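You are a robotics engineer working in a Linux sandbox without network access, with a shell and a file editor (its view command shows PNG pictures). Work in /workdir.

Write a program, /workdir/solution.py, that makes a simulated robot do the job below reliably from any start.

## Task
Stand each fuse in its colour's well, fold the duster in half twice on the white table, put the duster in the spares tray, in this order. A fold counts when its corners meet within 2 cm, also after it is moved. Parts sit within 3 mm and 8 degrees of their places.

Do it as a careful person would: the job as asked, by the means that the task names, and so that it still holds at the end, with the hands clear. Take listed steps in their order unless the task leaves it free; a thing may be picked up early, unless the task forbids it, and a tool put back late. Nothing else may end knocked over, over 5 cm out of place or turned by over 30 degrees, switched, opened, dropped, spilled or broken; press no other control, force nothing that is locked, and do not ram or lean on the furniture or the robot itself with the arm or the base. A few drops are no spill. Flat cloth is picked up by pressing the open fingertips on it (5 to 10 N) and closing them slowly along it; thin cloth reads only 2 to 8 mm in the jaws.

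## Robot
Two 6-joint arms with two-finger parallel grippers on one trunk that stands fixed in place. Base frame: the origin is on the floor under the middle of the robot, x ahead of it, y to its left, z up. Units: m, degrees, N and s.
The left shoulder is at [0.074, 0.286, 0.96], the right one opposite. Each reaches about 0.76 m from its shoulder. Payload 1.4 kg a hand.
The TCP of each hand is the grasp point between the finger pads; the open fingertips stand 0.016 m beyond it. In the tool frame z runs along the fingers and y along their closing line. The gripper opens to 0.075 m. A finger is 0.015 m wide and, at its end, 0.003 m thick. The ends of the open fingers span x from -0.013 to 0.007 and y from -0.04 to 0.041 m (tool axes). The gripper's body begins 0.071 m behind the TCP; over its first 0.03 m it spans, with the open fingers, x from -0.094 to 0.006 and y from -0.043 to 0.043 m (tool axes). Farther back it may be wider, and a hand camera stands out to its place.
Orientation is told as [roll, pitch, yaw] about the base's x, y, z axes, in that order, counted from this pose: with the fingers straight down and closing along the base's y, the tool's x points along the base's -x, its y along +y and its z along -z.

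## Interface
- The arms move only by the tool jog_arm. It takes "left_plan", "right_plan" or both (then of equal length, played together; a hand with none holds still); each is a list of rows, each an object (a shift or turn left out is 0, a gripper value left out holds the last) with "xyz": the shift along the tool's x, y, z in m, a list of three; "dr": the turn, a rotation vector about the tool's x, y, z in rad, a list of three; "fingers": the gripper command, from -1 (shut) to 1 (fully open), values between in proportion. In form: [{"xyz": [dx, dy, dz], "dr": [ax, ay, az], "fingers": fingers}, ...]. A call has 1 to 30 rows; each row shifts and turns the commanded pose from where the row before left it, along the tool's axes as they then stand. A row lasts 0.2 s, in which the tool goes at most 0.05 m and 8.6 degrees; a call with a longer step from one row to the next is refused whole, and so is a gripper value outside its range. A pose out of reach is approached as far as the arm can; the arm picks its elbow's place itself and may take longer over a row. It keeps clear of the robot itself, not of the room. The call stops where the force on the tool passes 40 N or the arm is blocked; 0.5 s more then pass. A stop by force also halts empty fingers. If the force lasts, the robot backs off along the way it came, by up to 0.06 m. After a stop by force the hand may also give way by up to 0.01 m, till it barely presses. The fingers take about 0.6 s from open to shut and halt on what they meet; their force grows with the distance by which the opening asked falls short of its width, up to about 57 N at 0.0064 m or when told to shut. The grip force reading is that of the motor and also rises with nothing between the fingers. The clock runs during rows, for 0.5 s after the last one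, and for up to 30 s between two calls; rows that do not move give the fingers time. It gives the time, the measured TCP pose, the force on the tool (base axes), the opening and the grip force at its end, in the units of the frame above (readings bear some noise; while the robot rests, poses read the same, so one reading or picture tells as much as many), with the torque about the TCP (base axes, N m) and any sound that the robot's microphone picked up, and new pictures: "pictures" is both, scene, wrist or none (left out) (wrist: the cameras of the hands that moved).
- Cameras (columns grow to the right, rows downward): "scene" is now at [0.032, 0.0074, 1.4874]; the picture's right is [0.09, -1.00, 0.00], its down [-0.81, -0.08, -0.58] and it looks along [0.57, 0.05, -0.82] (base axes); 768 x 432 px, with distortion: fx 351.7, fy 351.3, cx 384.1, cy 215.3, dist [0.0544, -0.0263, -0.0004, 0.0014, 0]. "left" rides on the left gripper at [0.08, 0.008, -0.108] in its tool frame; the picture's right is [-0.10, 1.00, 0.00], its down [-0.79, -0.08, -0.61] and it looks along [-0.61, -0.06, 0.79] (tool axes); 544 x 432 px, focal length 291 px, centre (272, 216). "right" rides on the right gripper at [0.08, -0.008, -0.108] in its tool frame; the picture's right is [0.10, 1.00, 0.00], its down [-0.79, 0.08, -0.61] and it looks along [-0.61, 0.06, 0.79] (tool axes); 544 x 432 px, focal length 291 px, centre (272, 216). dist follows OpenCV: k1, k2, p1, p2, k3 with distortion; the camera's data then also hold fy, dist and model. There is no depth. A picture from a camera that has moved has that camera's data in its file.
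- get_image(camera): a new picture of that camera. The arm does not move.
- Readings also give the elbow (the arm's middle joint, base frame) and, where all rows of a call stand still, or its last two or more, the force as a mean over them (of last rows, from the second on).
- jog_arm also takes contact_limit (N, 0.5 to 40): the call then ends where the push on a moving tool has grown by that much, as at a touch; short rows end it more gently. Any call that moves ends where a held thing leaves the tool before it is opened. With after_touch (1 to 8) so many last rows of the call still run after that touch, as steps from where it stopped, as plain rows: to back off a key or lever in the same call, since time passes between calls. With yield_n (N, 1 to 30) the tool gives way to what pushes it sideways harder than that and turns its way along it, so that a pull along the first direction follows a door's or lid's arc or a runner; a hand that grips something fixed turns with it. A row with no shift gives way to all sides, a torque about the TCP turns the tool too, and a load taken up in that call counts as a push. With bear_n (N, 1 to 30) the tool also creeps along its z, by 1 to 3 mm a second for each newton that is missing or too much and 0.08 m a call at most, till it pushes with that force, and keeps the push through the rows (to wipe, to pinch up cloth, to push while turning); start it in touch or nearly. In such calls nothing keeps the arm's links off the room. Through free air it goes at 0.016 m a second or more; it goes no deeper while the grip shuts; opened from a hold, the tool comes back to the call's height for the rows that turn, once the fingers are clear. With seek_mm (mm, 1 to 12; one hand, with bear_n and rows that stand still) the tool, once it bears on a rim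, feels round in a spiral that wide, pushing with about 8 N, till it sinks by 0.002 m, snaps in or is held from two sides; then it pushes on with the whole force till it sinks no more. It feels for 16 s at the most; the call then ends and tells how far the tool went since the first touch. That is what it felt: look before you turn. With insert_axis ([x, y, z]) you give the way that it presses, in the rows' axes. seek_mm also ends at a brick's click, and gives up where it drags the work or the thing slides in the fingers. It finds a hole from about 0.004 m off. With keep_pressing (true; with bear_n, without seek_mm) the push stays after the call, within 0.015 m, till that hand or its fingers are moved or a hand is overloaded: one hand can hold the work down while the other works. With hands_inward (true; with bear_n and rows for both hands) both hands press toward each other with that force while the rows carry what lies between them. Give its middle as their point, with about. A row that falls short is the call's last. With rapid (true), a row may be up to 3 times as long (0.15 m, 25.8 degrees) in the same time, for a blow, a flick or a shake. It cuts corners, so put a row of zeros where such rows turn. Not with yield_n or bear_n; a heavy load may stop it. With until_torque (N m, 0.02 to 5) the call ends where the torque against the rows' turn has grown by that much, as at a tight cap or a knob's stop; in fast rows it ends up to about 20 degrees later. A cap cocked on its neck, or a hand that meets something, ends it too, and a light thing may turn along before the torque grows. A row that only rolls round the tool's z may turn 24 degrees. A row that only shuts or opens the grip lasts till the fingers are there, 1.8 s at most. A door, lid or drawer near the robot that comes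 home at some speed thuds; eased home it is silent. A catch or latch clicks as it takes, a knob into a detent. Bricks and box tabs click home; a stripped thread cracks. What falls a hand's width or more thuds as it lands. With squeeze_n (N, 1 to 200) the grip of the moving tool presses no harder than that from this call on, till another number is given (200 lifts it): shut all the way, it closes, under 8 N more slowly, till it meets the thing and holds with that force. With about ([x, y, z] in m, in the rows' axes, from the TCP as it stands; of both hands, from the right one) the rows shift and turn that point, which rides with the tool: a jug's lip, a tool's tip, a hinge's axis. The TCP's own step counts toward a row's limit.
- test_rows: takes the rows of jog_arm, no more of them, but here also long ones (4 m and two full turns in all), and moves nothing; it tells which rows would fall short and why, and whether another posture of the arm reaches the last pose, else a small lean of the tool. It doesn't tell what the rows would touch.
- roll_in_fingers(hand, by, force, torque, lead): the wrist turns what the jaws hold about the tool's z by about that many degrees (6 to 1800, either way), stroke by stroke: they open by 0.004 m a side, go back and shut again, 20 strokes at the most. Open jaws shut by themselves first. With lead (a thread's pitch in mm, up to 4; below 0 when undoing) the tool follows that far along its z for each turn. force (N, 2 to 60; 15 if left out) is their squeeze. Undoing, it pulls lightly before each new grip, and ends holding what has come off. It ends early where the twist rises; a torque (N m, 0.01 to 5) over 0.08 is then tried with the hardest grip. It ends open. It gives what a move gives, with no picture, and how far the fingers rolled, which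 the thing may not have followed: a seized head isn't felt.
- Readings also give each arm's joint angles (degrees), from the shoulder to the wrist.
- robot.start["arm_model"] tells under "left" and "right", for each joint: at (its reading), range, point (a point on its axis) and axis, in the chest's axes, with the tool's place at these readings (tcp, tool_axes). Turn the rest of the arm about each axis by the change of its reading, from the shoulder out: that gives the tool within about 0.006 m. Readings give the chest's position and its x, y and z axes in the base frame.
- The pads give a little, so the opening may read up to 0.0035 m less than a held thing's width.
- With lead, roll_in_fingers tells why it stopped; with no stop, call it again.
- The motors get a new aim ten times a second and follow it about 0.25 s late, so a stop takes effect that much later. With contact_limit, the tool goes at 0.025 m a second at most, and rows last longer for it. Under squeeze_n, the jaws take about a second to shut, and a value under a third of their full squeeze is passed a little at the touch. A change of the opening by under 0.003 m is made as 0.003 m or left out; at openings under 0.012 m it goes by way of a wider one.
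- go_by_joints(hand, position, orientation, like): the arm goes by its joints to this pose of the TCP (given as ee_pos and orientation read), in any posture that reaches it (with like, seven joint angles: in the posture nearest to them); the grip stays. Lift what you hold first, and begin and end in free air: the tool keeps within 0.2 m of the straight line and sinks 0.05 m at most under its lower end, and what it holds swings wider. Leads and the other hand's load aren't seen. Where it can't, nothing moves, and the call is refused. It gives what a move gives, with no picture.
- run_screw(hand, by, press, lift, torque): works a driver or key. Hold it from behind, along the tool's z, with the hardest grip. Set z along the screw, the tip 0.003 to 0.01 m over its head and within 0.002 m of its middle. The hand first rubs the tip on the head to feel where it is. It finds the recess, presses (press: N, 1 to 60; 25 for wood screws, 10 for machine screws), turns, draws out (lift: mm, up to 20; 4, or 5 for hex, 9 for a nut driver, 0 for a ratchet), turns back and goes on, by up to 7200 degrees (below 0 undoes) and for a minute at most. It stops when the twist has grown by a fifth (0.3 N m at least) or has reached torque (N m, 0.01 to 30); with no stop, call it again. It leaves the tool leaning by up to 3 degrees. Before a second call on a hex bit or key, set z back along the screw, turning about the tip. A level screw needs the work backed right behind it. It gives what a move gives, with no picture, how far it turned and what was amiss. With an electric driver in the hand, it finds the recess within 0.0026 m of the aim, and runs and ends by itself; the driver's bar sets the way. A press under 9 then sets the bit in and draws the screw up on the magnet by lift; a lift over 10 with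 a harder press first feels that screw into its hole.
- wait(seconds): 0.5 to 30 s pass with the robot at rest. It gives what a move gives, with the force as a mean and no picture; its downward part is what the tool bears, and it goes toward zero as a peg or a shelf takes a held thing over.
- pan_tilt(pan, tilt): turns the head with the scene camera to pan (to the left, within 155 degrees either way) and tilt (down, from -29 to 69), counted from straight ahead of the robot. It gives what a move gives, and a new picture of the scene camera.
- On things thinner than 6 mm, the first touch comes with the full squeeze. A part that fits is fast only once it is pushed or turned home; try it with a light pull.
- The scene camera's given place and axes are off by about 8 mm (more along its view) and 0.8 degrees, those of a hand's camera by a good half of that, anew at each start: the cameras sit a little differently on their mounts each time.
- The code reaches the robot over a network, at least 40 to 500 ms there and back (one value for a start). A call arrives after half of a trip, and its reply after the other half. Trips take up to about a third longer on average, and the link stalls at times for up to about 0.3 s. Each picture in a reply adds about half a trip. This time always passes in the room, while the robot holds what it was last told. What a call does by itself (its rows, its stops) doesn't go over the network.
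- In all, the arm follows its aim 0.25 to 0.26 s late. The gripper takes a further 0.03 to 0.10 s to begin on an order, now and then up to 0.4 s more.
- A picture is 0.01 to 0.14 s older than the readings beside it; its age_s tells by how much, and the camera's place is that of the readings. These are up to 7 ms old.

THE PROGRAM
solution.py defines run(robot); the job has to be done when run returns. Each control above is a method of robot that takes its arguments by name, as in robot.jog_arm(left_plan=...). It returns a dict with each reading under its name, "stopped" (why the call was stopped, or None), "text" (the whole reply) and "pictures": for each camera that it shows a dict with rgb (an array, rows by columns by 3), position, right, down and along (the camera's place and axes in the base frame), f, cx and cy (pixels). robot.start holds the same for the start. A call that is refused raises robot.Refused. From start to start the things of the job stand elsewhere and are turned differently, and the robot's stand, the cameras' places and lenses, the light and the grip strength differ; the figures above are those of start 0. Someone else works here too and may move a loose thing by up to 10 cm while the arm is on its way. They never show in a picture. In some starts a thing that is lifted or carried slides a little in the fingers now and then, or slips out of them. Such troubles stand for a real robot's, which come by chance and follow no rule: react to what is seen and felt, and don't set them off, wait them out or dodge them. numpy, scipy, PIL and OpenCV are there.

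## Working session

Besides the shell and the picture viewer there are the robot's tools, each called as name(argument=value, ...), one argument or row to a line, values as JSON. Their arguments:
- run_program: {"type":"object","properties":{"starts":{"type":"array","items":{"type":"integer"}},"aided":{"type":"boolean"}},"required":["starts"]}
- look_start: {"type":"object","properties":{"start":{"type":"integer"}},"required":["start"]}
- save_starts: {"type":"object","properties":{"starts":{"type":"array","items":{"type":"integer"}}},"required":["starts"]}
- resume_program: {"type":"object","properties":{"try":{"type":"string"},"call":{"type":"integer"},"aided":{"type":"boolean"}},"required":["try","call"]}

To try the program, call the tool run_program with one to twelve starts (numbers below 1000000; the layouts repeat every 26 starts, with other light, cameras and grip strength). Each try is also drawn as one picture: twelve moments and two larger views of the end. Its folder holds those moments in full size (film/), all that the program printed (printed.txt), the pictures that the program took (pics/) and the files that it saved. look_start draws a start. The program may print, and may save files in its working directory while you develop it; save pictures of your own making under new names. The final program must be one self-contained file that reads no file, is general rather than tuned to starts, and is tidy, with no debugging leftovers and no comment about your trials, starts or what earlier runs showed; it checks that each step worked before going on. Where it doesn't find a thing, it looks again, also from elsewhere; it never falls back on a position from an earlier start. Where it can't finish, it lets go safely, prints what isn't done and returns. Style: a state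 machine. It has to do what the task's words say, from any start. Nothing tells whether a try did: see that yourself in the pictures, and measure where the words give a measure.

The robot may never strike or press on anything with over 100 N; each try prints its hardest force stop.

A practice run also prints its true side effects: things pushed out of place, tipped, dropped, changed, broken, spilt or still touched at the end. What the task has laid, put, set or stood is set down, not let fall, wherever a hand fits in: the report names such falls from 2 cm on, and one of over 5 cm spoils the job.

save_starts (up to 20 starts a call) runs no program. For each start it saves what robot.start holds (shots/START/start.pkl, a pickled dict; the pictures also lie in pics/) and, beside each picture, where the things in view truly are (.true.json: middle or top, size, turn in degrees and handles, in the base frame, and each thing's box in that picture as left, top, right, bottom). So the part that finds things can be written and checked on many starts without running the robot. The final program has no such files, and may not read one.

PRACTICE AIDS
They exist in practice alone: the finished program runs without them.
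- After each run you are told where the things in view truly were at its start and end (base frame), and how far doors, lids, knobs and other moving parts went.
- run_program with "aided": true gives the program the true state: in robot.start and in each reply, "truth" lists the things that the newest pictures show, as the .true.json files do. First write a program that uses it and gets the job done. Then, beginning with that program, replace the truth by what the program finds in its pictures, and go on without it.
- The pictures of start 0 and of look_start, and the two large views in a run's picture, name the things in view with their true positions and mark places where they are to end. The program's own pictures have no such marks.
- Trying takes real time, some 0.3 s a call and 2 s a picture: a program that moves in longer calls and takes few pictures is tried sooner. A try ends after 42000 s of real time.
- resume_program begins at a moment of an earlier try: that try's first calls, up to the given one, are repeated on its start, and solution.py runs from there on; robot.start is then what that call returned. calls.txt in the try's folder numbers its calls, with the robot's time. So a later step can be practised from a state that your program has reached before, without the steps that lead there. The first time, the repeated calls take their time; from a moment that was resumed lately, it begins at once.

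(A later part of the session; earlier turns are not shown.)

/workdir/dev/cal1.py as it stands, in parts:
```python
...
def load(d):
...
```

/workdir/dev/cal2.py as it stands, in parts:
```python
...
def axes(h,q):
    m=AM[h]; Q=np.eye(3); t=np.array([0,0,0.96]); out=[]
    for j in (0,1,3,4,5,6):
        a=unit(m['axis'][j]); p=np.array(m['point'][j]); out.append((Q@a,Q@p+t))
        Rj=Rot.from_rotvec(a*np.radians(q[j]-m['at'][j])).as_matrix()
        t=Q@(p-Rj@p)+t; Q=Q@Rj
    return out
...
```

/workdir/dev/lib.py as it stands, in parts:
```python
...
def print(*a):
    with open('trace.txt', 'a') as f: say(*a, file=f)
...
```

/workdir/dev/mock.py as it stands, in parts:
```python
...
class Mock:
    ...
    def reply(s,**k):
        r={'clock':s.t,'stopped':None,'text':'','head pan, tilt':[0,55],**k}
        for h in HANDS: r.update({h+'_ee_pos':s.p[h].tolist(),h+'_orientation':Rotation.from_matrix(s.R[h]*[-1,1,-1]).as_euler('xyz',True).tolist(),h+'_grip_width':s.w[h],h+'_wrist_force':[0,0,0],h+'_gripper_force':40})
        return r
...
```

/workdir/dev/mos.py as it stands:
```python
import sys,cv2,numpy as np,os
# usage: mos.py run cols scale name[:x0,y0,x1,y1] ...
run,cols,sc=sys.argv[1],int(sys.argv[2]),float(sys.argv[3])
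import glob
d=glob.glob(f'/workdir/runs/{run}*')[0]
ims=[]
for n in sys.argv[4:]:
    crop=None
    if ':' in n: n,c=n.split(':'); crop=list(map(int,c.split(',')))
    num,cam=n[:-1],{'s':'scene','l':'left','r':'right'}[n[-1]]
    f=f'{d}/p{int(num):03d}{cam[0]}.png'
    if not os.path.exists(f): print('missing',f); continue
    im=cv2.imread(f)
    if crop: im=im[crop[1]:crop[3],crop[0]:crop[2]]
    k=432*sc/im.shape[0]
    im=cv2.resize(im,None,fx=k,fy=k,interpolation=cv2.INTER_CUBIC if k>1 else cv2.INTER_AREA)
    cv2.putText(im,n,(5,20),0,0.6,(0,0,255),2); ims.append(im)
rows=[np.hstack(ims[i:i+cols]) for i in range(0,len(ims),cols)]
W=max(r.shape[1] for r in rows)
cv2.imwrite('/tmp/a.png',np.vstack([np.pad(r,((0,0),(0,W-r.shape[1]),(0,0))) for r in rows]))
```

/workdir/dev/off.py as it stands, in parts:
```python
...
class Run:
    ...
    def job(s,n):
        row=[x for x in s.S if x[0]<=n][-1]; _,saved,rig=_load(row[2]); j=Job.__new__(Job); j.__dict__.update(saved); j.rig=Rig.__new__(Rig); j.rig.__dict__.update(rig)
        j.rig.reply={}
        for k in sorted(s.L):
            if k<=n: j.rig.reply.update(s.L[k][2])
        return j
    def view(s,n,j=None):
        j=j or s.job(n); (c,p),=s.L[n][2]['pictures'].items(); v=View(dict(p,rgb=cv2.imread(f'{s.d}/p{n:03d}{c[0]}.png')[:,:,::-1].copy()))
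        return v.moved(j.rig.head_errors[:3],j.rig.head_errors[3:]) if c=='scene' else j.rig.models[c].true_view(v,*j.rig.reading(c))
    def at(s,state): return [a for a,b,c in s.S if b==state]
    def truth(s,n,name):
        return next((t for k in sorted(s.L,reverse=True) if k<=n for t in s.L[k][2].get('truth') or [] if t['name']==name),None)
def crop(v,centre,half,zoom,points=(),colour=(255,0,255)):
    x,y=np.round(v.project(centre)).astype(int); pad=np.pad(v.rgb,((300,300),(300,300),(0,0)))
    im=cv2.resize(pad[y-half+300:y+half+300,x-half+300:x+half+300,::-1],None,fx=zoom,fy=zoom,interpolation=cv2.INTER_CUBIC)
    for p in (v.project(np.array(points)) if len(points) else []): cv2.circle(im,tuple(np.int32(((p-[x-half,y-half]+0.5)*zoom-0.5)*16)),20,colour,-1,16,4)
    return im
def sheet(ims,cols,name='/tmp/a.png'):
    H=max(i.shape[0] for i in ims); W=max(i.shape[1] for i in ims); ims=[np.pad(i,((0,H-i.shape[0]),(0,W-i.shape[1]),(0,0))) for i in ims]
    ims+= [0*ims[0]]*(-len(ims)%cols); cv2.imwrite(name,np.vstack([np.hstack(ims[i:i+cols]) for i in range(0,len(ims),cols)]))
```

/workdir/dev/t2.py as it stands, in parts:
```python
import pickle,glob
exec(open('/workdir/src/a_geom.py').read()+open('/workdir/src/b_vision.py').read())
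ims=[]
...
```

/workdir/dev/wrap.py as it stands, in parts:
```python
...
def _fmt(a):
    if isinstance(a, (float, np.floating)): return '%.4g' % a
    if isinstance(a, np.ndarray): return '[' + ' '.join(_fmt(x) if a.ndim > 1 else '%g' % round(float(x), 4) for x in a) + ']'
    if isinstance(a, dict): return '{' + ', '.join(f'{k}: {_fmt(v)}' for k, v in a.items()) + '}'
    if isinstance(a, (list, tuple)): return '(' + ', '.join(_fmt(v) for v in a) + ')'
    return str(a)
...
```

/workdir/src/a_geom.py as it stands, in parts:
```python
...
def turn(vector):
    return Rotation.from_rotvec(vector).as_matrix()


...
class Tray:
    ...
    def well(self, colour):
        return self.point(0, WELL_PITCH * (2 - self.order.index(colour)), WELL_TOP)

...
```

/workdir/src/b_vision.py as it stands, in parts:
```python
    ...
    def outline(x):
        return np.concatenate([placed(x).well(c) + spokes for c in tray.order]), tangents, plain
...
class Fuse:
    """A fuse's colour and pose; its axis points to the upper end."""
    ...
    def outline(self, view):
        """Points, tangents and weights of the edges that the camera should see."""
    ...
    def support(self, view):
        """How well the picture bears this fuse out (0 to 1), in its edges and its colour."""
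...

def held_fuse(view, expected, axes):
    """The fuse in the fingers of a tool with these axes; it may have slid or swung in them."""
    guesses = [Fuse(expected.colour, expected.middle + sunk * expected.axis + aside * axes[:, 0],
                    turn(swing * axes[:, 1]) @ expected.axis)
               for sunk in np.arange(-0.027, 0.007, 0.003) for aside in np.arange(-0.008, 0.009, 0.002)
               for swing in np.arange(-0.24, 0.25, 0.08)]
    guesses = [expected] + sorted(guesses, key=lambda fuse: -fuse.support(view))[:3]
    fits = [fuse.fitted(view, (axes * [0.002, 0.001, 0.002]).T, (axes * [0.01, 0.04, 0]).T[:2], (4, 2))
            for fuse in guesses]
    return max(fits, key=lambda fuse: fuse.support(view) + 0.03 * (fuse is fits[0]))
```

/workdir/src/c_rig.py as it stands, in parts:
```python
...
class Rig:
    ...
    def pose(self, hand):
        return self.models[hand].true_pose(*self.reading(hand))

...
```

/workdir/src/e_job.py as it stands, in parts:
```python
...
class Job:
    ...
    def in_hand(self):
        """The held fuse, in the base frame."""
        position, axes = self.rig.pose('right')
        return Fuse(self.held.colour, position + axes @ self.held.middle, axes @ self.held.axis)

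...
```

View /tmp/a.png

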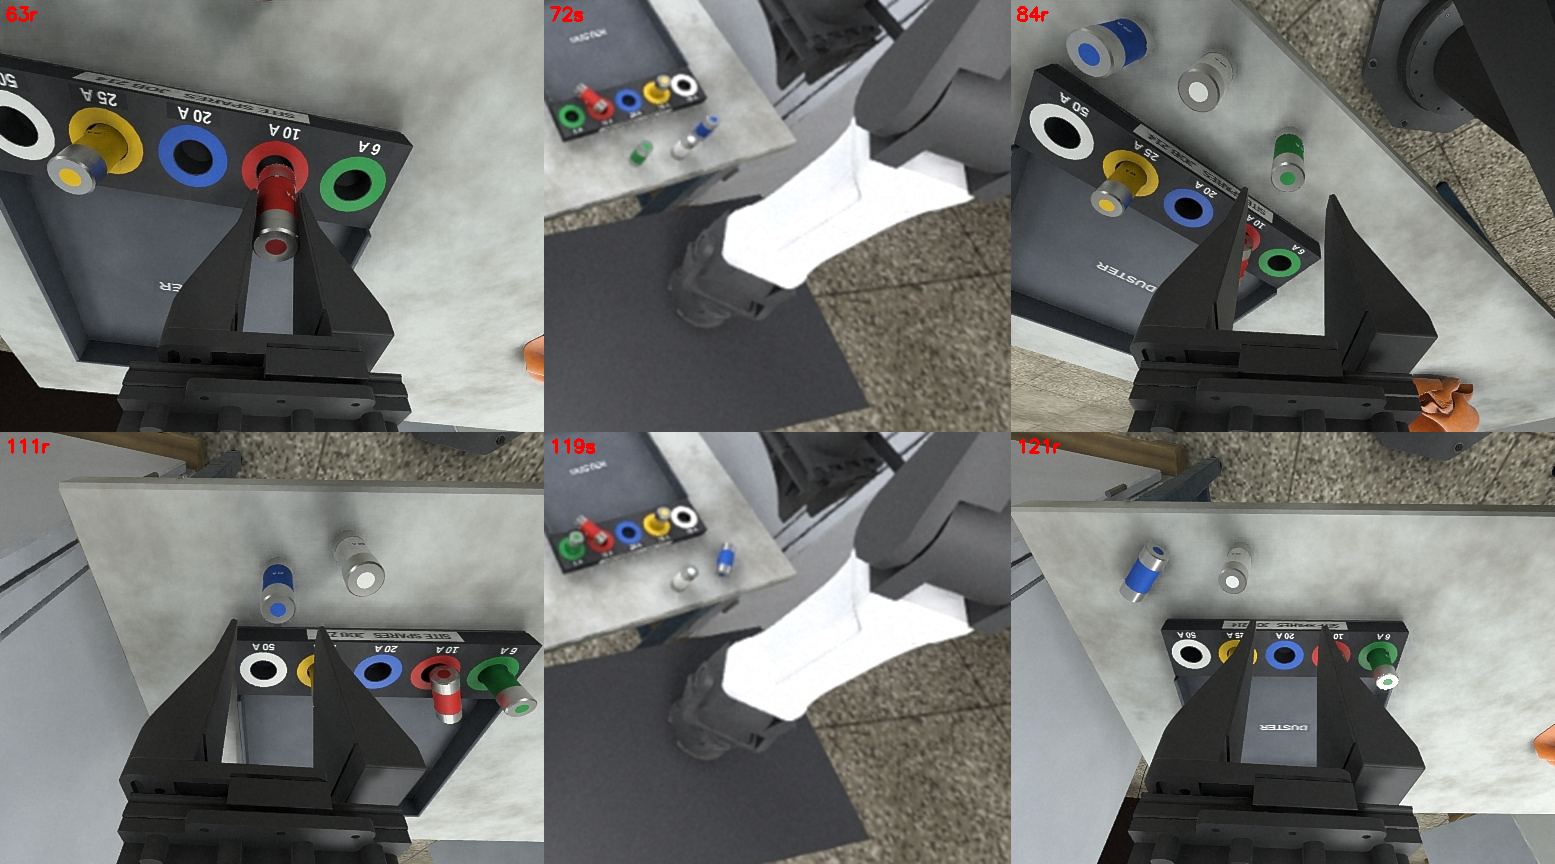

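```bash
cd /workdir && cat > /tmp/t.py <<'E'
exec(open('dev/off.py').read())
R=Run('013_start5'); ims=[]
for n in (38,63,90,136):
    j=R.job(n); j=R.job(n-1); j.rig.reply.update(R.L[n][2]); v=R.view(n,j); e=j.in_hand(); p,ax=j.rig.pose('right'); s=held_fuse(v,e,ax)
    print(n,e.support(v),s.support(v),(s.foot-e.foot)@ax, R.truth(n,[k for k in [t['name'] for t in R.L[n][2]['truth']] if e.colour in k and 'fuse' in k][0]), p)
    ims+=[crop(v,e.middle,70,3,e.outline(v)[0],(0,255,0)),crop(v,e.middle,70,3,s.outline(v)[0])]
sheet(ims,4)
E
python /tmp/t.py
```

```text
38 0.5569578009795076 0.7107722010792399 [-0.002  -0.0001  0.0022] {'name': 'yellow spare fuse', 'centre': [0.383, -0.411, 0.802], 'size': [0.022, 0.022, 0.058], 'yaw': -79.0, 'tilt': 0, 'foot_top_z': [0.773, 0.831]} [ 0.3756 -0.4095  0.8144]
63 0.6297640487395301 0.6185380129981394 [-0.0058  0.      0.0121] {'name': 'red spare fuse', 'centre': [0.372, -0.31, 0.799], 'size': [0.022, 0.022, 0.058], 'yaw': -118.0, 'tilt': 1, 'foot_top_z': [0.77, 0.829]} [ 0.3657 -0.3082  0.8138]
90 0.5967968315329388 0.6144988477268528 [-0.0006 -0.0003  0.0006] {'name': 'green spare fuse', 'centre': [0.371, -0.259, 0.805], 'size': [0.022, 0.022, 0.058], 'yaw': -115.0, 'tilt': 1, 'foot_top_z': [0.775, 0.834]} [ 0.3636 -0.2567  0.8179]
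136 0.40197411572953295 0.6544968997136084 [-0.0011 -0.0005  0.0014] {'name': 'white spare fuse', 'centre': [0.383, -0.462, 0.8], 'size': [0.022, 0.022, 0.058], 'yaw': -120.0, 'tilt': 3, 'foot_top_z': [0.77, 0.83]} [ 0.3803 -0.4597  0.812 ]
```

View /tmp/a.png

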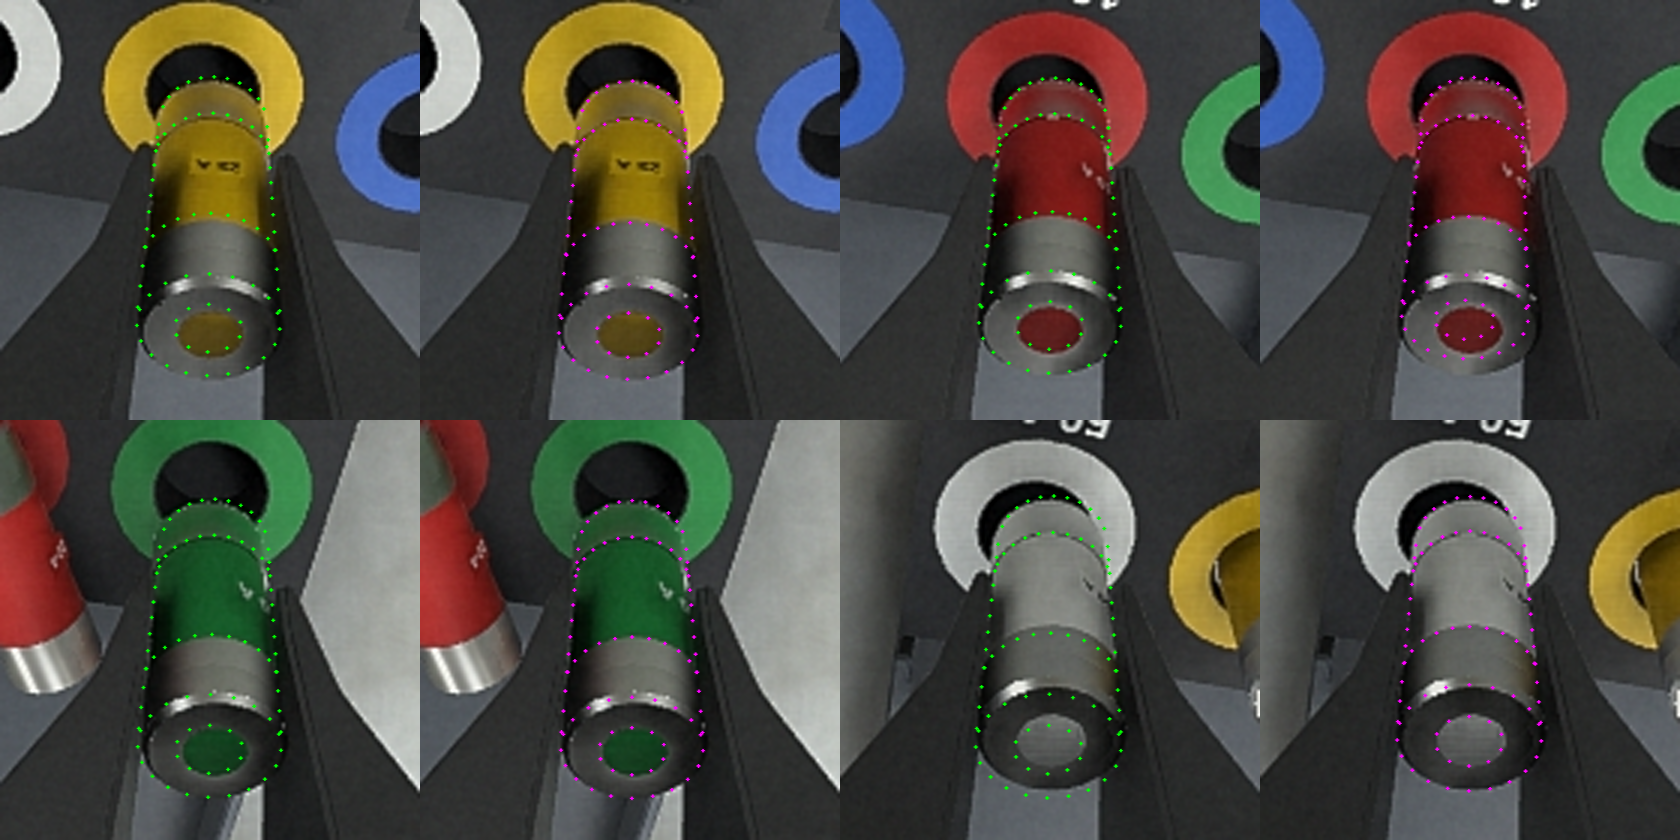

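```bash
cd /workdir && cat > dev/t_held.py <<'E'
exec(open('dev/off.py').read())
import time
out=[]
for d in sorted(glob.glob('runs/0[1-9]*')):
    try: R=Run(d[5:])
    except Exception: continue
    for n in R.at('aim_fuse'):
        n+=1
        if n not in R.L or not R.L[n][2].get('truth') or 'right' not in (R.L[n][2].get('pictures') or {}): continue
        try:
            j=R.job(n-1); j.rig.reply.update(R.L[n][2]); v=R.view(n,j); e=j.in_hand(); p,ax=j.rig.pose('right')
        except Exception as x: continue
        t=R.truth(n,e.colour+' spare fuse')
        t0=time.time(); s=held_fuse(v,e,ax); t0=time.time()-t0
        tz=t['centre'][2]-0.74+j.tray.table
        out.append((d[5:],n,e.colour,e.support(v),s.support(v),1e3*(e.middle[2]-tz),1e3*(s.middle[2]-tz),t['tilt'],np.degrees(np.arccos(s.axis[2])),1e3*((s.foot-e.foot)@ax)[0]))
for o in out:
    if abs(o[6])>3 or abs(o[5])>4 or o[4]<0.5: print(*[_fmt(x) for x in o])
a=np.array([o[3:] for o in out]); print(len(a),'exp dz',a[:,2].mean(),a[:,2].std(),'fit dz',a[:,3].mean(),a[:,3].std(),'tilt err',(a[:,5]-a[:,4]).std(),t0)
E
python dev/t_held.py
```

```text
011_start0 38 yellow 0.7218 0.7438 -3.17 -4.174 2 0.63 0.9224
011_start0 77 white 0.5012 0.7072 -2.918 -3.968 2 0.264 0.09145
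011_start0 85 white 0.4853 0.5674 -6.222 -3.269 3 0.1676 3.095
011_start0 99 white 0.5176 0.6064 -1.178 -3.144 1 4.088 0.2811
011_start13 143 yellow 0.5585 0.6862 -2.032 -4.569 1 2.499 0.1759
011_start4 134 yellow 0.6825 0.7073 -2.851 -4.709 1 1.782 -0.8217
012_start10 38 green 0.4845 0.7008 -1.922 -5.213 1 2.267 -1.126
012_start10 125 red 0.4163 0.7169 -1.976 -5.415 1 2.546 -1.9
012_start2 41 blue 0.402 0.7166 2.01 -4.616 1 3.577 1.351
012_start2 59 white 0.5074 0.6516 -4.312 -3.612 2 0.4797 2.272
012_start2 108 yellow 0.6413 0.7534 -4.787 -2.517 2 0.8669 1.926
012_start20 39 yellow 0.7303 0.7306 -2.668 -3.398 1 0.204 -0.3133
012_start20 109 green 0.6607 0.7271 -1.626 -3.352 1 0.6456 0.3311
012_start23 38 yellow 0.4797 0.7493 -3.04 -4.125 3 2.264 0.09112
012_start23 56 blue 0.4915 0.7909 -1.553 -3.679 2 1.847 2.577
012_start23 74 white 0.4483 0.714 -2.5 -4.589 3 2.28 -0.1054
012_start23 112 green 0.6778 0.7735 -2.696 -4.564 2 2.142 1.487
012_start23 120 green 0.6305 0.7104 -3.004 -3.768 5 0.8568 -1.543
012_start5 141 red 0.295 0.7418 -1.067 -3.283 2 1.493 -2.628
012_start7 56 green 0 0.657 20.55 3.158 2 4.119 3.789
013_start10 96 white 0.5247 0.6249 -1.415 -4.624 1 2.745 -1.927
013_start2 36 blue 0.5589 0.6891 2.209 -3.08 1 4.425 0.08503
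013_start2 77 green 0.4772 0.7064 -3.196 -4.865 1 5.033 0.4937
013_start2 108 yellow 0.7136 0.7295 -4.201 -5.505 0 3.89 0.7265
013_start2 124 red 0.398 0.7081 1.105 -5.757 1 4.878 -0.01776
013_start2 132 red 0.7456 0.74 -4.267 -3.375 3 1.013 0.299
013_start23 86 white 0.4829 0.6786 -4.161 -5.128 1 3.442 1.72
013_start23 94 white 0.6507 0.6633 -3.614 -3.321 4 0.4027 0.1268
013_start23 102 white 0.6629 0.6786 -3.37 -3.179 4 0.2286 0.68
013_start5 63 red 0.6298 0.6185 0.2842 -12.01 1 5.359 -5.776
106 exp dz -1.4877049601397974 2.552124880456521 fit dz -2.171339590029976 1.842073889654205 tilt err 1.6896430113774912 0.5124437808990479
```

```bash
cd /workdir && python - <<'E'
import re
p='src/b_vision.py'; s=open(p).read()
i=s.index('def held_fuse')
s=s[:i]+'''def held_fuse(view, expected, axes):
    """The fuse in the fingers of a tool with these axes; it may have slid or swung in them."""
    def guesses(slides, swings):
        return sorted((Fuse(expected.colour, expected.middle + slide * expected.axis + aside * axes[:, 0],
                            turn(swing * axes[:, 1]) @ expected.axis)
                       for slide in slides for swing in swings for aside in np.arange(-8, 9) * 0.001),
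                      key=lambda fuse: -fuse.support(view))

    def fitted(fuse, slide, swing):
        return fuse.fitted(view, (axes * [0.002, 0.001, slide]).T, (axes * [0.005, swing, 0]).T[:2], (3, 2))

    firm = fitted(guesses([0], [0])[0], 0.0003, 0.006)
    if firm.support(view) > 0.6:
        return firm
    slid = [fitted(fuse, 0.001, 0.02)
            for fuse in guesses(np.arange(-0.027, 0.007, 0.003), np.arange(-0.24, 0.25, 0.08))[:4]]
    return max([firm] + slid, key=lambda fuse: fuse.support(view) + 0.1 * (fuse is firm))
'''
open(p,'w').write(s)
E
python dev/t_held.py
```

```text
011_start0 38 yellow 0.7218 0.7144 -3.17 -3.037 2 1.304 0.5926
011_start0 85 white 0.4853 0.5937 -6.222 -2.822 3 1.743 4.947
012_start2 59 white 0.5074 0.6718 -4.312 -4.102 2 1.154 1.159
012_start2 83 green 0.6501 0.6928 -3.98 -3.815 1 0.8815 0.6576
012_start2 108 yellow 0.6413 0.7107 -4.787 -4.577 2 1.134 -0.1521
012_start2 134 red 0.4068 0.4803 -2.726 -2.761 8 1.614 -0.8851
012_start23 82 white 0.6237 0.6777 -3.361 -3.253 3 0.747 0.128
012_start23 120 green 0.6305 0.6215 -3.004 -3.011 5 0.9466 0.5514
012_start7 56 green 0 0.641 20.55 2.074 2 4.387 10.8
013_start10 101 white 0.6168 0.636 -3.165 -3.089 3 0.522 0.2184
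013_start2 77 green 0.4772 0.7011 -3.196 -5.671 1 5.329 0.2148
013_start2 92 green 0.7107 0.713 -3.185 -3.113 2 1.549 -0.2485
013_start2 108 yellow 0.7136 0.7341 -4.201 -3.99 0 0.5664 -0.1375
013_start2 132 red 0.7456 0.7405 -4.267 -4.197 3 1.353 -0.007986
013_start23 86 white 0.4829 0.6613 -4.161 -6.148 1 3.834 1.301
013_start23 94 white 0.6507 0.661 -3.614 -3.618 4 0.5834 0.04927
013_start23 102 white 0.6629 0.6808 -3.37 -3.378 4 0.3144 0.5169
106 exp dz -1.4877049601397974 2.552124880456521 fit dz -1.6588434249166668 1.381340628373428 tilt err 1.4998486494286694 0.0440976619720459
```

```bash
cd /workdir && cat > /tmp/t.py <<'E'
exec(open('dev/off.py').read())
ims=[]
for name,n in (('013_start2',77),('013_start23',86),('012_start2',134),('012_start23',120)):
    R=Run(name)
    j=R.job(n-1); j.rig.reply.update(R.L[n][2]); v=R.view(n,j); e=j.in_hand(); p,ax=j.rig.pose('right'); s=held_fuse(v,e,ax)
    print(n,e.support(v),s.support(v),(s.foot-e.foot)@ax, (s.top-p)@ax, R.truth(n,e.colour+' spare fuse'), p,j.tray.table,j.rig.reply['right_orientation'],j.tray.well(e.colour))
    ims+=[crop(v,e.middle,70,3,e.outline(v)[0],(0,255,0)),crop(v,e.middle,70,3,s.outline(v)[0])]
sheet(ims,4)
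E
python /tmp/t.py
```

```text
77 0.47718669740471636 0.7011236210746443 [0.0002 0.0001 0.0024] [-0.0123  0.0001 -0.0171] {'name': 'green spare fuse', 'centre': [0.47, -0.158, 0.803], 'size': [0.022, 0.022, 0.058], 'yaw': -64.0, 'tilt': 1, 'foot_top_z': [0.774, 0.832]} [ 0.4476 -0.1569  0.8023] 0.7329577489703428 [1.8, -2.2, 10.8] [ 0.4602 -0.1554  0.7552]
86 0.4828775562018973 0.6613176916783111 [0.0013 0.0004 0.0019] [-0.0066  0.0005 -0.0163] {'name': 'white spare fuse', 'centre': [0.534, -0.385, 0.809], 'size': [0.022, 0.022, 0.058], 'yaw': -68.0, 'tilt': 1, 'foot_top_z': [0.78, 0.838]} [ 0.5189 -0.3892  0.8029] 0.7275567581354301 [-1.1, -4.1, 12.3] [ 0.5191 -0.3878  0.7498]
134 0.40677010167017186 0.4802969104284107 [-0.0009 -0.0002 -0.    ] [ 0.0011 -0.0002  0.0116] {'name': 'red spare fuse', 'centre': [0.476, -0.21, 0.801], 'size': [0.022, 0.022, 0.058], 'yaw': -35.0, 'tilt': 8, 'foot_top_z': [0.77, 0.832]} [ 0.4718 -0.2174  0.8271] 0.7283378073970573 [2.0, 0.1, 11.5] [ 0.474  -0.2157  0.7505]
120 0.630474768464606 0.6215226636641608 [ 0.0006 -0.0001 -0.    ] [-0.0048  0.0004 -0.0065] {'name': 'green spare fuse', 'centre': [0.502, -0.179, 0.802], 'size': [0.022, 0.022, 0.058], 'yaw': -88.0, 'tilt': 5, 'foot_top_z': [0.772, 0.832]} [ 0.4899 -0.193   0.8122] 0.7309856574256979 [0.0, -5.2, 13.0] [ 0.4961 -0.1899  0.7532]
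```

View /tmp/a.png

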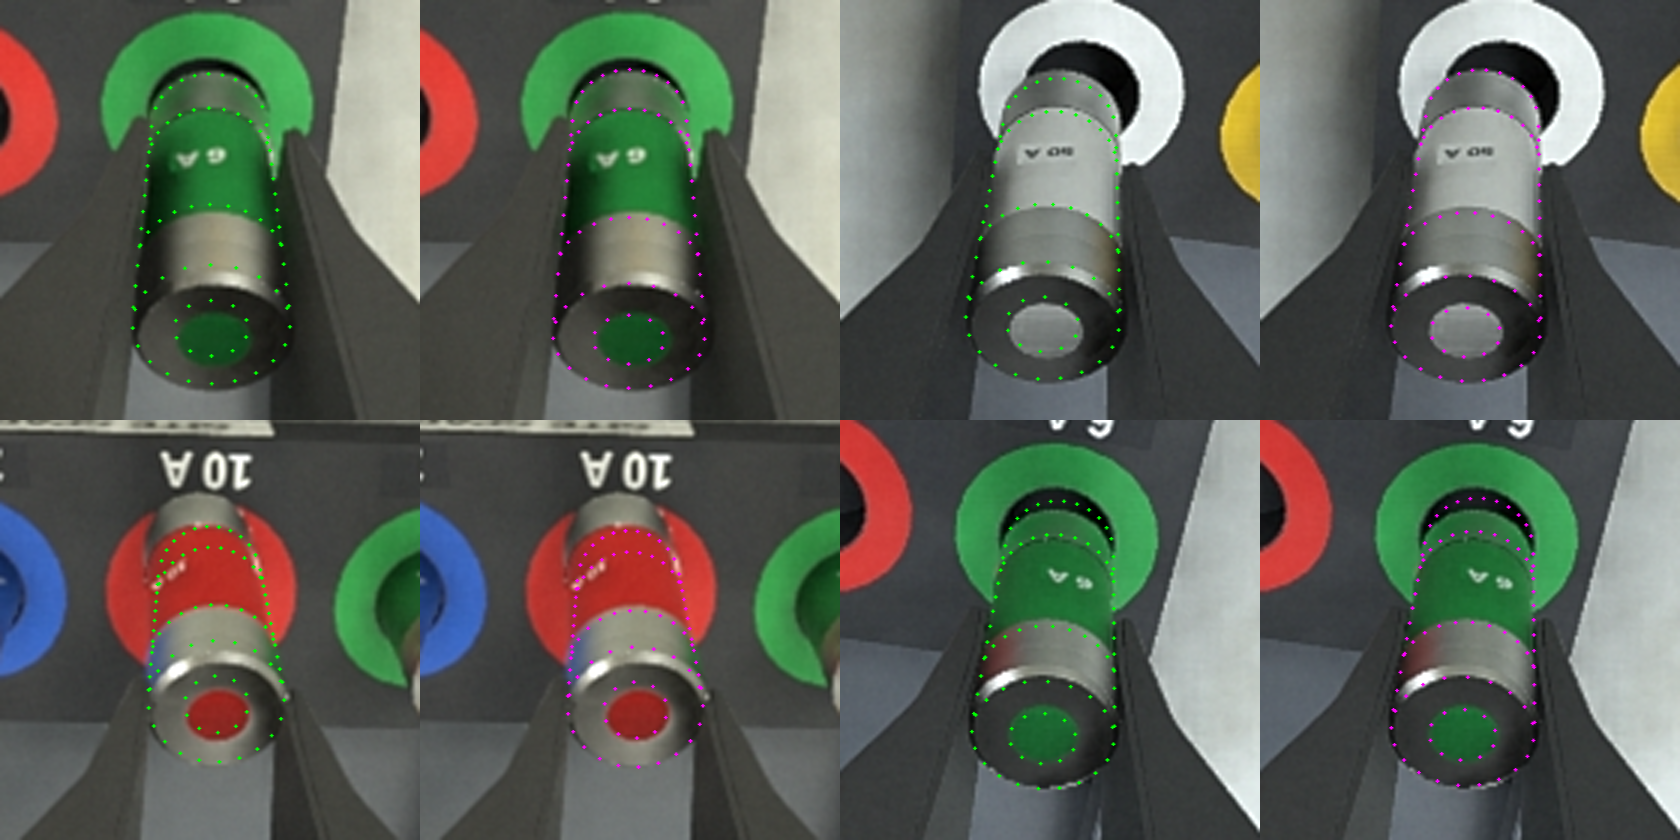

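```bash
cd /workdir && ls runs | head -20 && ls runs/006* runs/007* runs/008* | head -90 | tr '\n' ' '; cat dev/e3.py dev/e4.py | cut -c1-200; python - <<'E'
import json,glob
t=json.load(open(glob.glob('/workdir/shots/0/pics/*scene*.true.json')[0]))
for x in (t if isinstance(t,list) else t['things']):
    if 'fuse' not in x['name']: print(x)
E
```

```text
002_start1
004_start0
005_start4
006_start4
007_start4
008_start10
008_start4
009_start1
009_start10
009_start13
009_start20
009_start4
009_start7
010_start0
010_start1
010_start13
010_start4
011_start0
011_start1
011_start13
runs/006_start4: calls.txt film film.png log.pkl p000l.png p000r.png p000s.png p002s.png p003l.png p003r.png p003s.png p004s.png pics printed.txt solution.py  runs/007_start4: calls.txt film film.png log.pkl p000s.png p002l.png p002r.png p002s.png p003l.png p003r.png p003s.png p004l.png p004r.png p004s.png p005l.png p005r.png p006l.png p006r.png p006s.png pics printed.txt solution.py  runs/008_start10: calls.txt film film.png log.pkl p000l.png p000r.png p000s.png p005l.png p005r.png p007l.png p007r.png p008s.png p009s.png p011l.png p011r.png p011s.png pics printed.txt solution.py  runs/008_start4: calls.txt film film.png log.pkl p000l.png p000r.png p000s.png p005l.png p005r.png p007l.png p007r.png p008s.png p009s.png p011l.png p011r.png p011s.png pics printed.txt solution.py def run(robot):
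    b = Bot(robot)
    def both(x, z, lean, half=0.165, y=0.11):
        return {'left': ([x,y+half,z], rpy(0,-lean,0)), 'right': ([x,y-half,z], rpy(0,-lean,0))}
    def go(pts, **kw):
        g = [both(*p) for p in pts]
        b.path({h: [q[h] for q in g] for h in HANDS}, **kw); print(b.duster())
    go([(0.27,1.13,45)], step=0.02, hold=4)
    go([(0.31,1.09,40),(0.53,0.90,35)], step=0.015, hold=2, pictures='both')
    go([(0.45,0.89,30),(0.36,0.83,25)], step=0.015, hold=2, pictures='both')
    C = np.array(b.T['duster']['own_corners'])
    b.move({'left': (C[0]+[0,-0.01,0.035], rpy(0,-20,0)), 'right': (C[1]+[0,0.02,0.035], rpy(0,-20,0))}, step=0.01, hold=2, pictures='both'); print(b.duster())
    b.shift({h: [0,0,0.0] for h in HANDS}, width=0.025, hold=4, pictures='wrist'); print(b.duster())
    b.shift({h: [-0.02,0,0.08] for h in HANDS}, step=0.02, pictures='both'); print(b.duster())
    b.save()
def run(robot):
    b = Bot(robot)
    C = np.array(b.T['duster']['own_corners']); mid = np.array(b.T['duster']['centre'])
    gl = C[3] + 0.016*along(240); gr = C[2] + 0.016*along(45)
    gl[2] = gr[2] = 0.741
    Rl = least_lean('left', gl, -30); Rr = least_lean('right', gr+[0,0,0.06], 45)
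    gl = tcp_for(gl, Rl); gr = tcp_for(gr, Rr)
    b.path({'left': [(gl+[0,0,0.11], Rl), (gl+[0,0,0.02], Rl)], 'right': [(gr+[-0.03,-0.03,0.1], Rr), (gr+[0,0,0.02], Rr)]}, width=0.036, hold=1)
    b.move({'left': (gl+[0,0,0.02], Rl), 'right': (gr+[0,0,0.02], Rr)})
    press_close(b, HANDS, 0.036)
    def both(x, z, lean, half=0.165, y=0.11):
        return {'left': ([x,y+half,z], tool(-30,lean,0)), 'right': ([x,y-half,z], tool(45,lean,15))}
    def go(pts, **kw):
        g = [both(*p) for p in pts]
        b.path({h: [q[h] for q in g] for h in HANDS}, **kw); print(b.duster())
    go([(0.42,0.95,25,0.14),(0.36,1.15,45,0.16),(0.29,1.15,45,0.175)], step=0.03, hold=4, pictures='scene')
    go([(0.31,1.10,40),(0.6,0.84,35),(0.6,0.78,35)], step=0.02, hold=1, pictures='scene')
    b.shift({h: [0,0,0.0] for h in HANDS}, width=0.03, hold=2)
    b.move({'left': ([0.33,0.3,0.9], tool(-90)), 'right': ([0.33,-0.12,0.9], tool(90))}, pictures='both'); print(b.duster())
    b.save()
{'name': 'duster', 'centre': [0.502, 0.25, 0.762], 'corners': [[0.597, 0.379, 0.741], [0.393, 0.283, 0.741], [0.493, 0.147, 0.741], [0.61, 0.165, 0.756]], 'top_z': 0.818, 'own_corners': [[0.434, 0.33, 0.741], [0.428, 0.2, 0.768], [0.493, 0.147, 0.741], [0.597, 0.379, 0.741]], 'lies_open': 0.29, 'box': [271, 207, 357, 265]}
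{'name': 'white table', 'top': [0.581, 0.05, 0.74], 'size': [1.06, 0.59], 'yaw': -77.0}
{'name': 'spares tray', 'top': [0.642, -0.243, 0.744], 'size': [0.246, 0.248], 'yaw': -77.0}
```

```bash
cd /workdir && python dev/mos.py 007_start4 3 0.9 2s:200,60,560,330 3s:200,60,560,330 4s:200,60,560,330 6s:200,60,560,330 4l 4r && cp /tmp/a.png /tmp/b.png && python dev/mos.py 008_start4 3 0.9 0s:200,60,560,330 8s:200,60,560,330 9s:200,60,560,330 11s:200,60,560,330 11l 11r; cat runs/007_start4/printed.txt runs/008_start4/printed.txt | cut -c1-250 | head -40
```

```text
#1 t=36.5  left [0.2709, 0.2722, 1.1352] [-1.6, -46.3, 0.3] F [0.8, -0.4, -0.9] w 0.0019 50.0
#1 t=36.5  right [0.2717, -0.0519, 1.1318] [3.6, -45.3, -2.3] F [0.4, 0.3, -2.1] w 0.0024 49.9
([[0.243, 0.254, 0.784], [0.223, -0.06, 0.833], [0.254, -0.047, 1.108], [0.285, 0.271, 1.137]], 0.11, 1.152)
#2 t=42.5  left [0.5218, 0.2738, 0.8999] [-1.7, -34.5, 0.3] F [-1.2, -3.9, -0.6] w 0.0019 50.0
#2 t=42.5  right [0.5281, -0.0558, 0.9094] [1.8, -36.6, 0.0] F [-2.5, 3.5, -0.1] w 0.0024 49.7
([[0.29, 0.246, 0.742], [0.397, -0.102, 0.742], [0.511, -0.052, 0.89], [0.537, 0.27, 0.897]], 0.56, 0.91)
#3 t=46.7  left [0.3654, 0.2779, 0.827] [-1.2, -24.6, 0.6] F [1.4, -5.0, 0.2] w 0.0019 49.9
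#3 t=46.7  right [0.3698, -0.0502, 0.8293] [1.9, -25.0, -1.5] F [0.2, 5.0, 0.0] w 0.0024 49.8
([[0.273, 0.244, 0.742], [0.397, -0.102, 0.742], [0.35, -0.047, 0.813], [0.38, 0.275, 0.82]], 0.38, 0.832)
#4 t=49.8  left [0.3128, 0.2416, 0.7919] [-2.2, -24.3, 1.7] F [0.4, -5.1, -0.8] w 0.0019 49.7 left hand out of reach, approached as far as the arm can: row 10 (row 10: the arm would meet the robot's body;
#4 t=49.8  right [0.3809, -0.081, 0.791] [0.5, -20.3, -0.1] F [-1.1, 5.6, 0.2] w 0.0024 50.1 left hand out of reach, approached as far as the arm can: row 10 (row 10: the arm would meet the robot's body;
([[0.272, 0.239, 0.742], [0.398, -0.104, 0.742], [0.36, -0.078, 0.777], [0.328, 0.238, 0.785]], 0.37, 0.798)
#5 t=52.1  left [0.3081, 0.257, 0.7908] [2.4, -23.4, 1.3] F [0.1, -0.3, 0.5] w 0.0247 0.0
#5 t=52.1  right [0.3886, -0.1057, 0.7913] [-4.1, -21.1, -0.7] F [-0.4, 0.1, 0.9] w 0.0254 0.0
([[0.271, 0.239, 0.742], [0.398, -0.104, 0.742], [0.406, -0.086, 0.744], [0.339, 0.255, 0.744]], 0.38, 0.78)
#6 t=54.0  left [0.2794, 0.2621, 0.8628] [4.2, -21.4, 0.3] F [0.2, -0.1, -0.7] w 0.0247 0.0
#6 t=54.0  right [0.361, -0.1123, 0.8567] [-6.4, -18.5, 0.7] F [0.2, -0.1, -1.5] w 0.0254 0.0
([[0.271, 0.239, 0.742], [0.398, -0.104, 0.742], [0.406, -0.086, 0.744], [0.339, 0.255, 0.744]], 0.38, 0.78)
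#1 t=3.9  left [0.5156, 0.3293, 0.7839] [0.8, 0.0, -29.8] F [-0.9, 0.0, 0.3] w 0.036 0.1
#1 t=3.9  right [0.4264, 0.1242, 0.7822] [0.4, -21.8, 44.6] F [-1.4, -1.4, 0.3] w 0.036 0.0
#2 t=4.8  left [0.5134, 0.33, 0.7777] [-0.1, -0.3, -30.2] F [-0.4, 0.3, 0.4] w 0.036 0.1
#2 t=4.8  right [0.4311, 0.127, 0.7795] [0.1, -22.4, 45.3] F [-1.9, -2.3, 0.6] w 0.036 0.0
#3 t=6.8 touch left [0.5114, 0.33, 0.7584] [-0.4, 0.1, -30.2] F [-3.1, -0.2, 0.1] w 0.036 0.0 stopped in row 6 (left hand): the force on the tool changed by as much as was asked; the commanded pose now li
#4 t=9.2 touch right [0.4331, 0.1328, 0.7629] [0.3, -23.7, 45.3] F [0.7, 0.4, 0.8] w 0.036 0.1 stopped in row 9 (right hand): the force on the tool changed by as much as was asked; the commanded pose now l
#5 t=10.7 press left [0.513, 0.3302, 0.7578] [0.0, -0.2, -30.2] F [1.1, -0.4, 2.2] w 0.036 0.0
#5 t=10.7 press right [0.4338, 0.1338, 0.7623] [0.4, -24.1, 45.3] F [0.6, -0.2, 2.4] w 0.036 0.1
#6 t=20.3 close left [0.5129, 0.3308, 0.7574] [0.1, -0.2, -30.3] F [-1.3, -0.9, 0.6] w 0.0 7.3
#6 t=20.3 close right [0.4357, 0.1353, 0.7621] [0.5, -24.6, 45.3] F [-0.5, 0.2, 2.4] w 0.0022 50.1
#7 t=21.6 lift left [0.5065, 0.3308, 0.7707] [-0.9, 1.3, -30.3] F [-0.8, -0.1, -0.3] w 0.0 7.2
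#7 t=21.6 lift right [0.4272, 0.1269, 0.7689] [0.2, -21.6, 45.5] F [0.1, -1.2, -0.5] w 0.0022 49.9
([[0.361, 0.295, 0.741], [0.353, 0.166, 0.768], [0.412, 0.11, 0.756], [0.533, 0.354, 0.741]], 0.3, 0.815)
#8 t=26.9  left [0.2888, 0.2837, 1.1606] [28.2, -39.8, -40.6] F [0.6, 0.2, 0.3] w 0.0 7.4
#8 t=26.9  right [0.2892, -0.0625, 1.1599] [-26.1, -39.2, 54.5] F [1.5, 1.3, 0.4] w 0.0022 49.6
([[0.36, -0.006, 0.747], [0.306, -0.108, 0.865], [0.275, -0.073, 1.142], [0.334, -0.066, 0.828]], 0.09, 1.17)
#9 t=33.5  left [0.5933, 0.279, 0.7802] [19.6, -29.5, -34.6] F [0.0, -0.2, 0.3] w 0.0 7.4
#9 t=33.5  right [0.6033, -0.063, 0.7958] [-20.3, -30.4, 49.6] F [0.4, 0.1, 0.6] w 0.0022 50.1
([[0.365, 0.009, 0.741], [0.417, -0.087, 0.741], [0.59, -0.077, 0.781], [0.424, -0.04, 0.741]], 0.27, 0.804)
#10 t=35.1  left [0.5932, 0.2791, 0.7798] [19.6, -29.4, -34.7] F [-1.7, 0.0, 1.1] w 0.03 0.1
#10 t=35.1  right [0.6018, -0.0635, 0.7916] [-20.2, -30.3, 49.6] F [-0.9, -0.1, -0.2] w 0.03 0.0
#11 t=37.6  left [0.334, 0.3027, 0.8933] [-0.4, -1.0, -89.5] F [1.4, 0.8, -0.6] w 0.03 0.0
```

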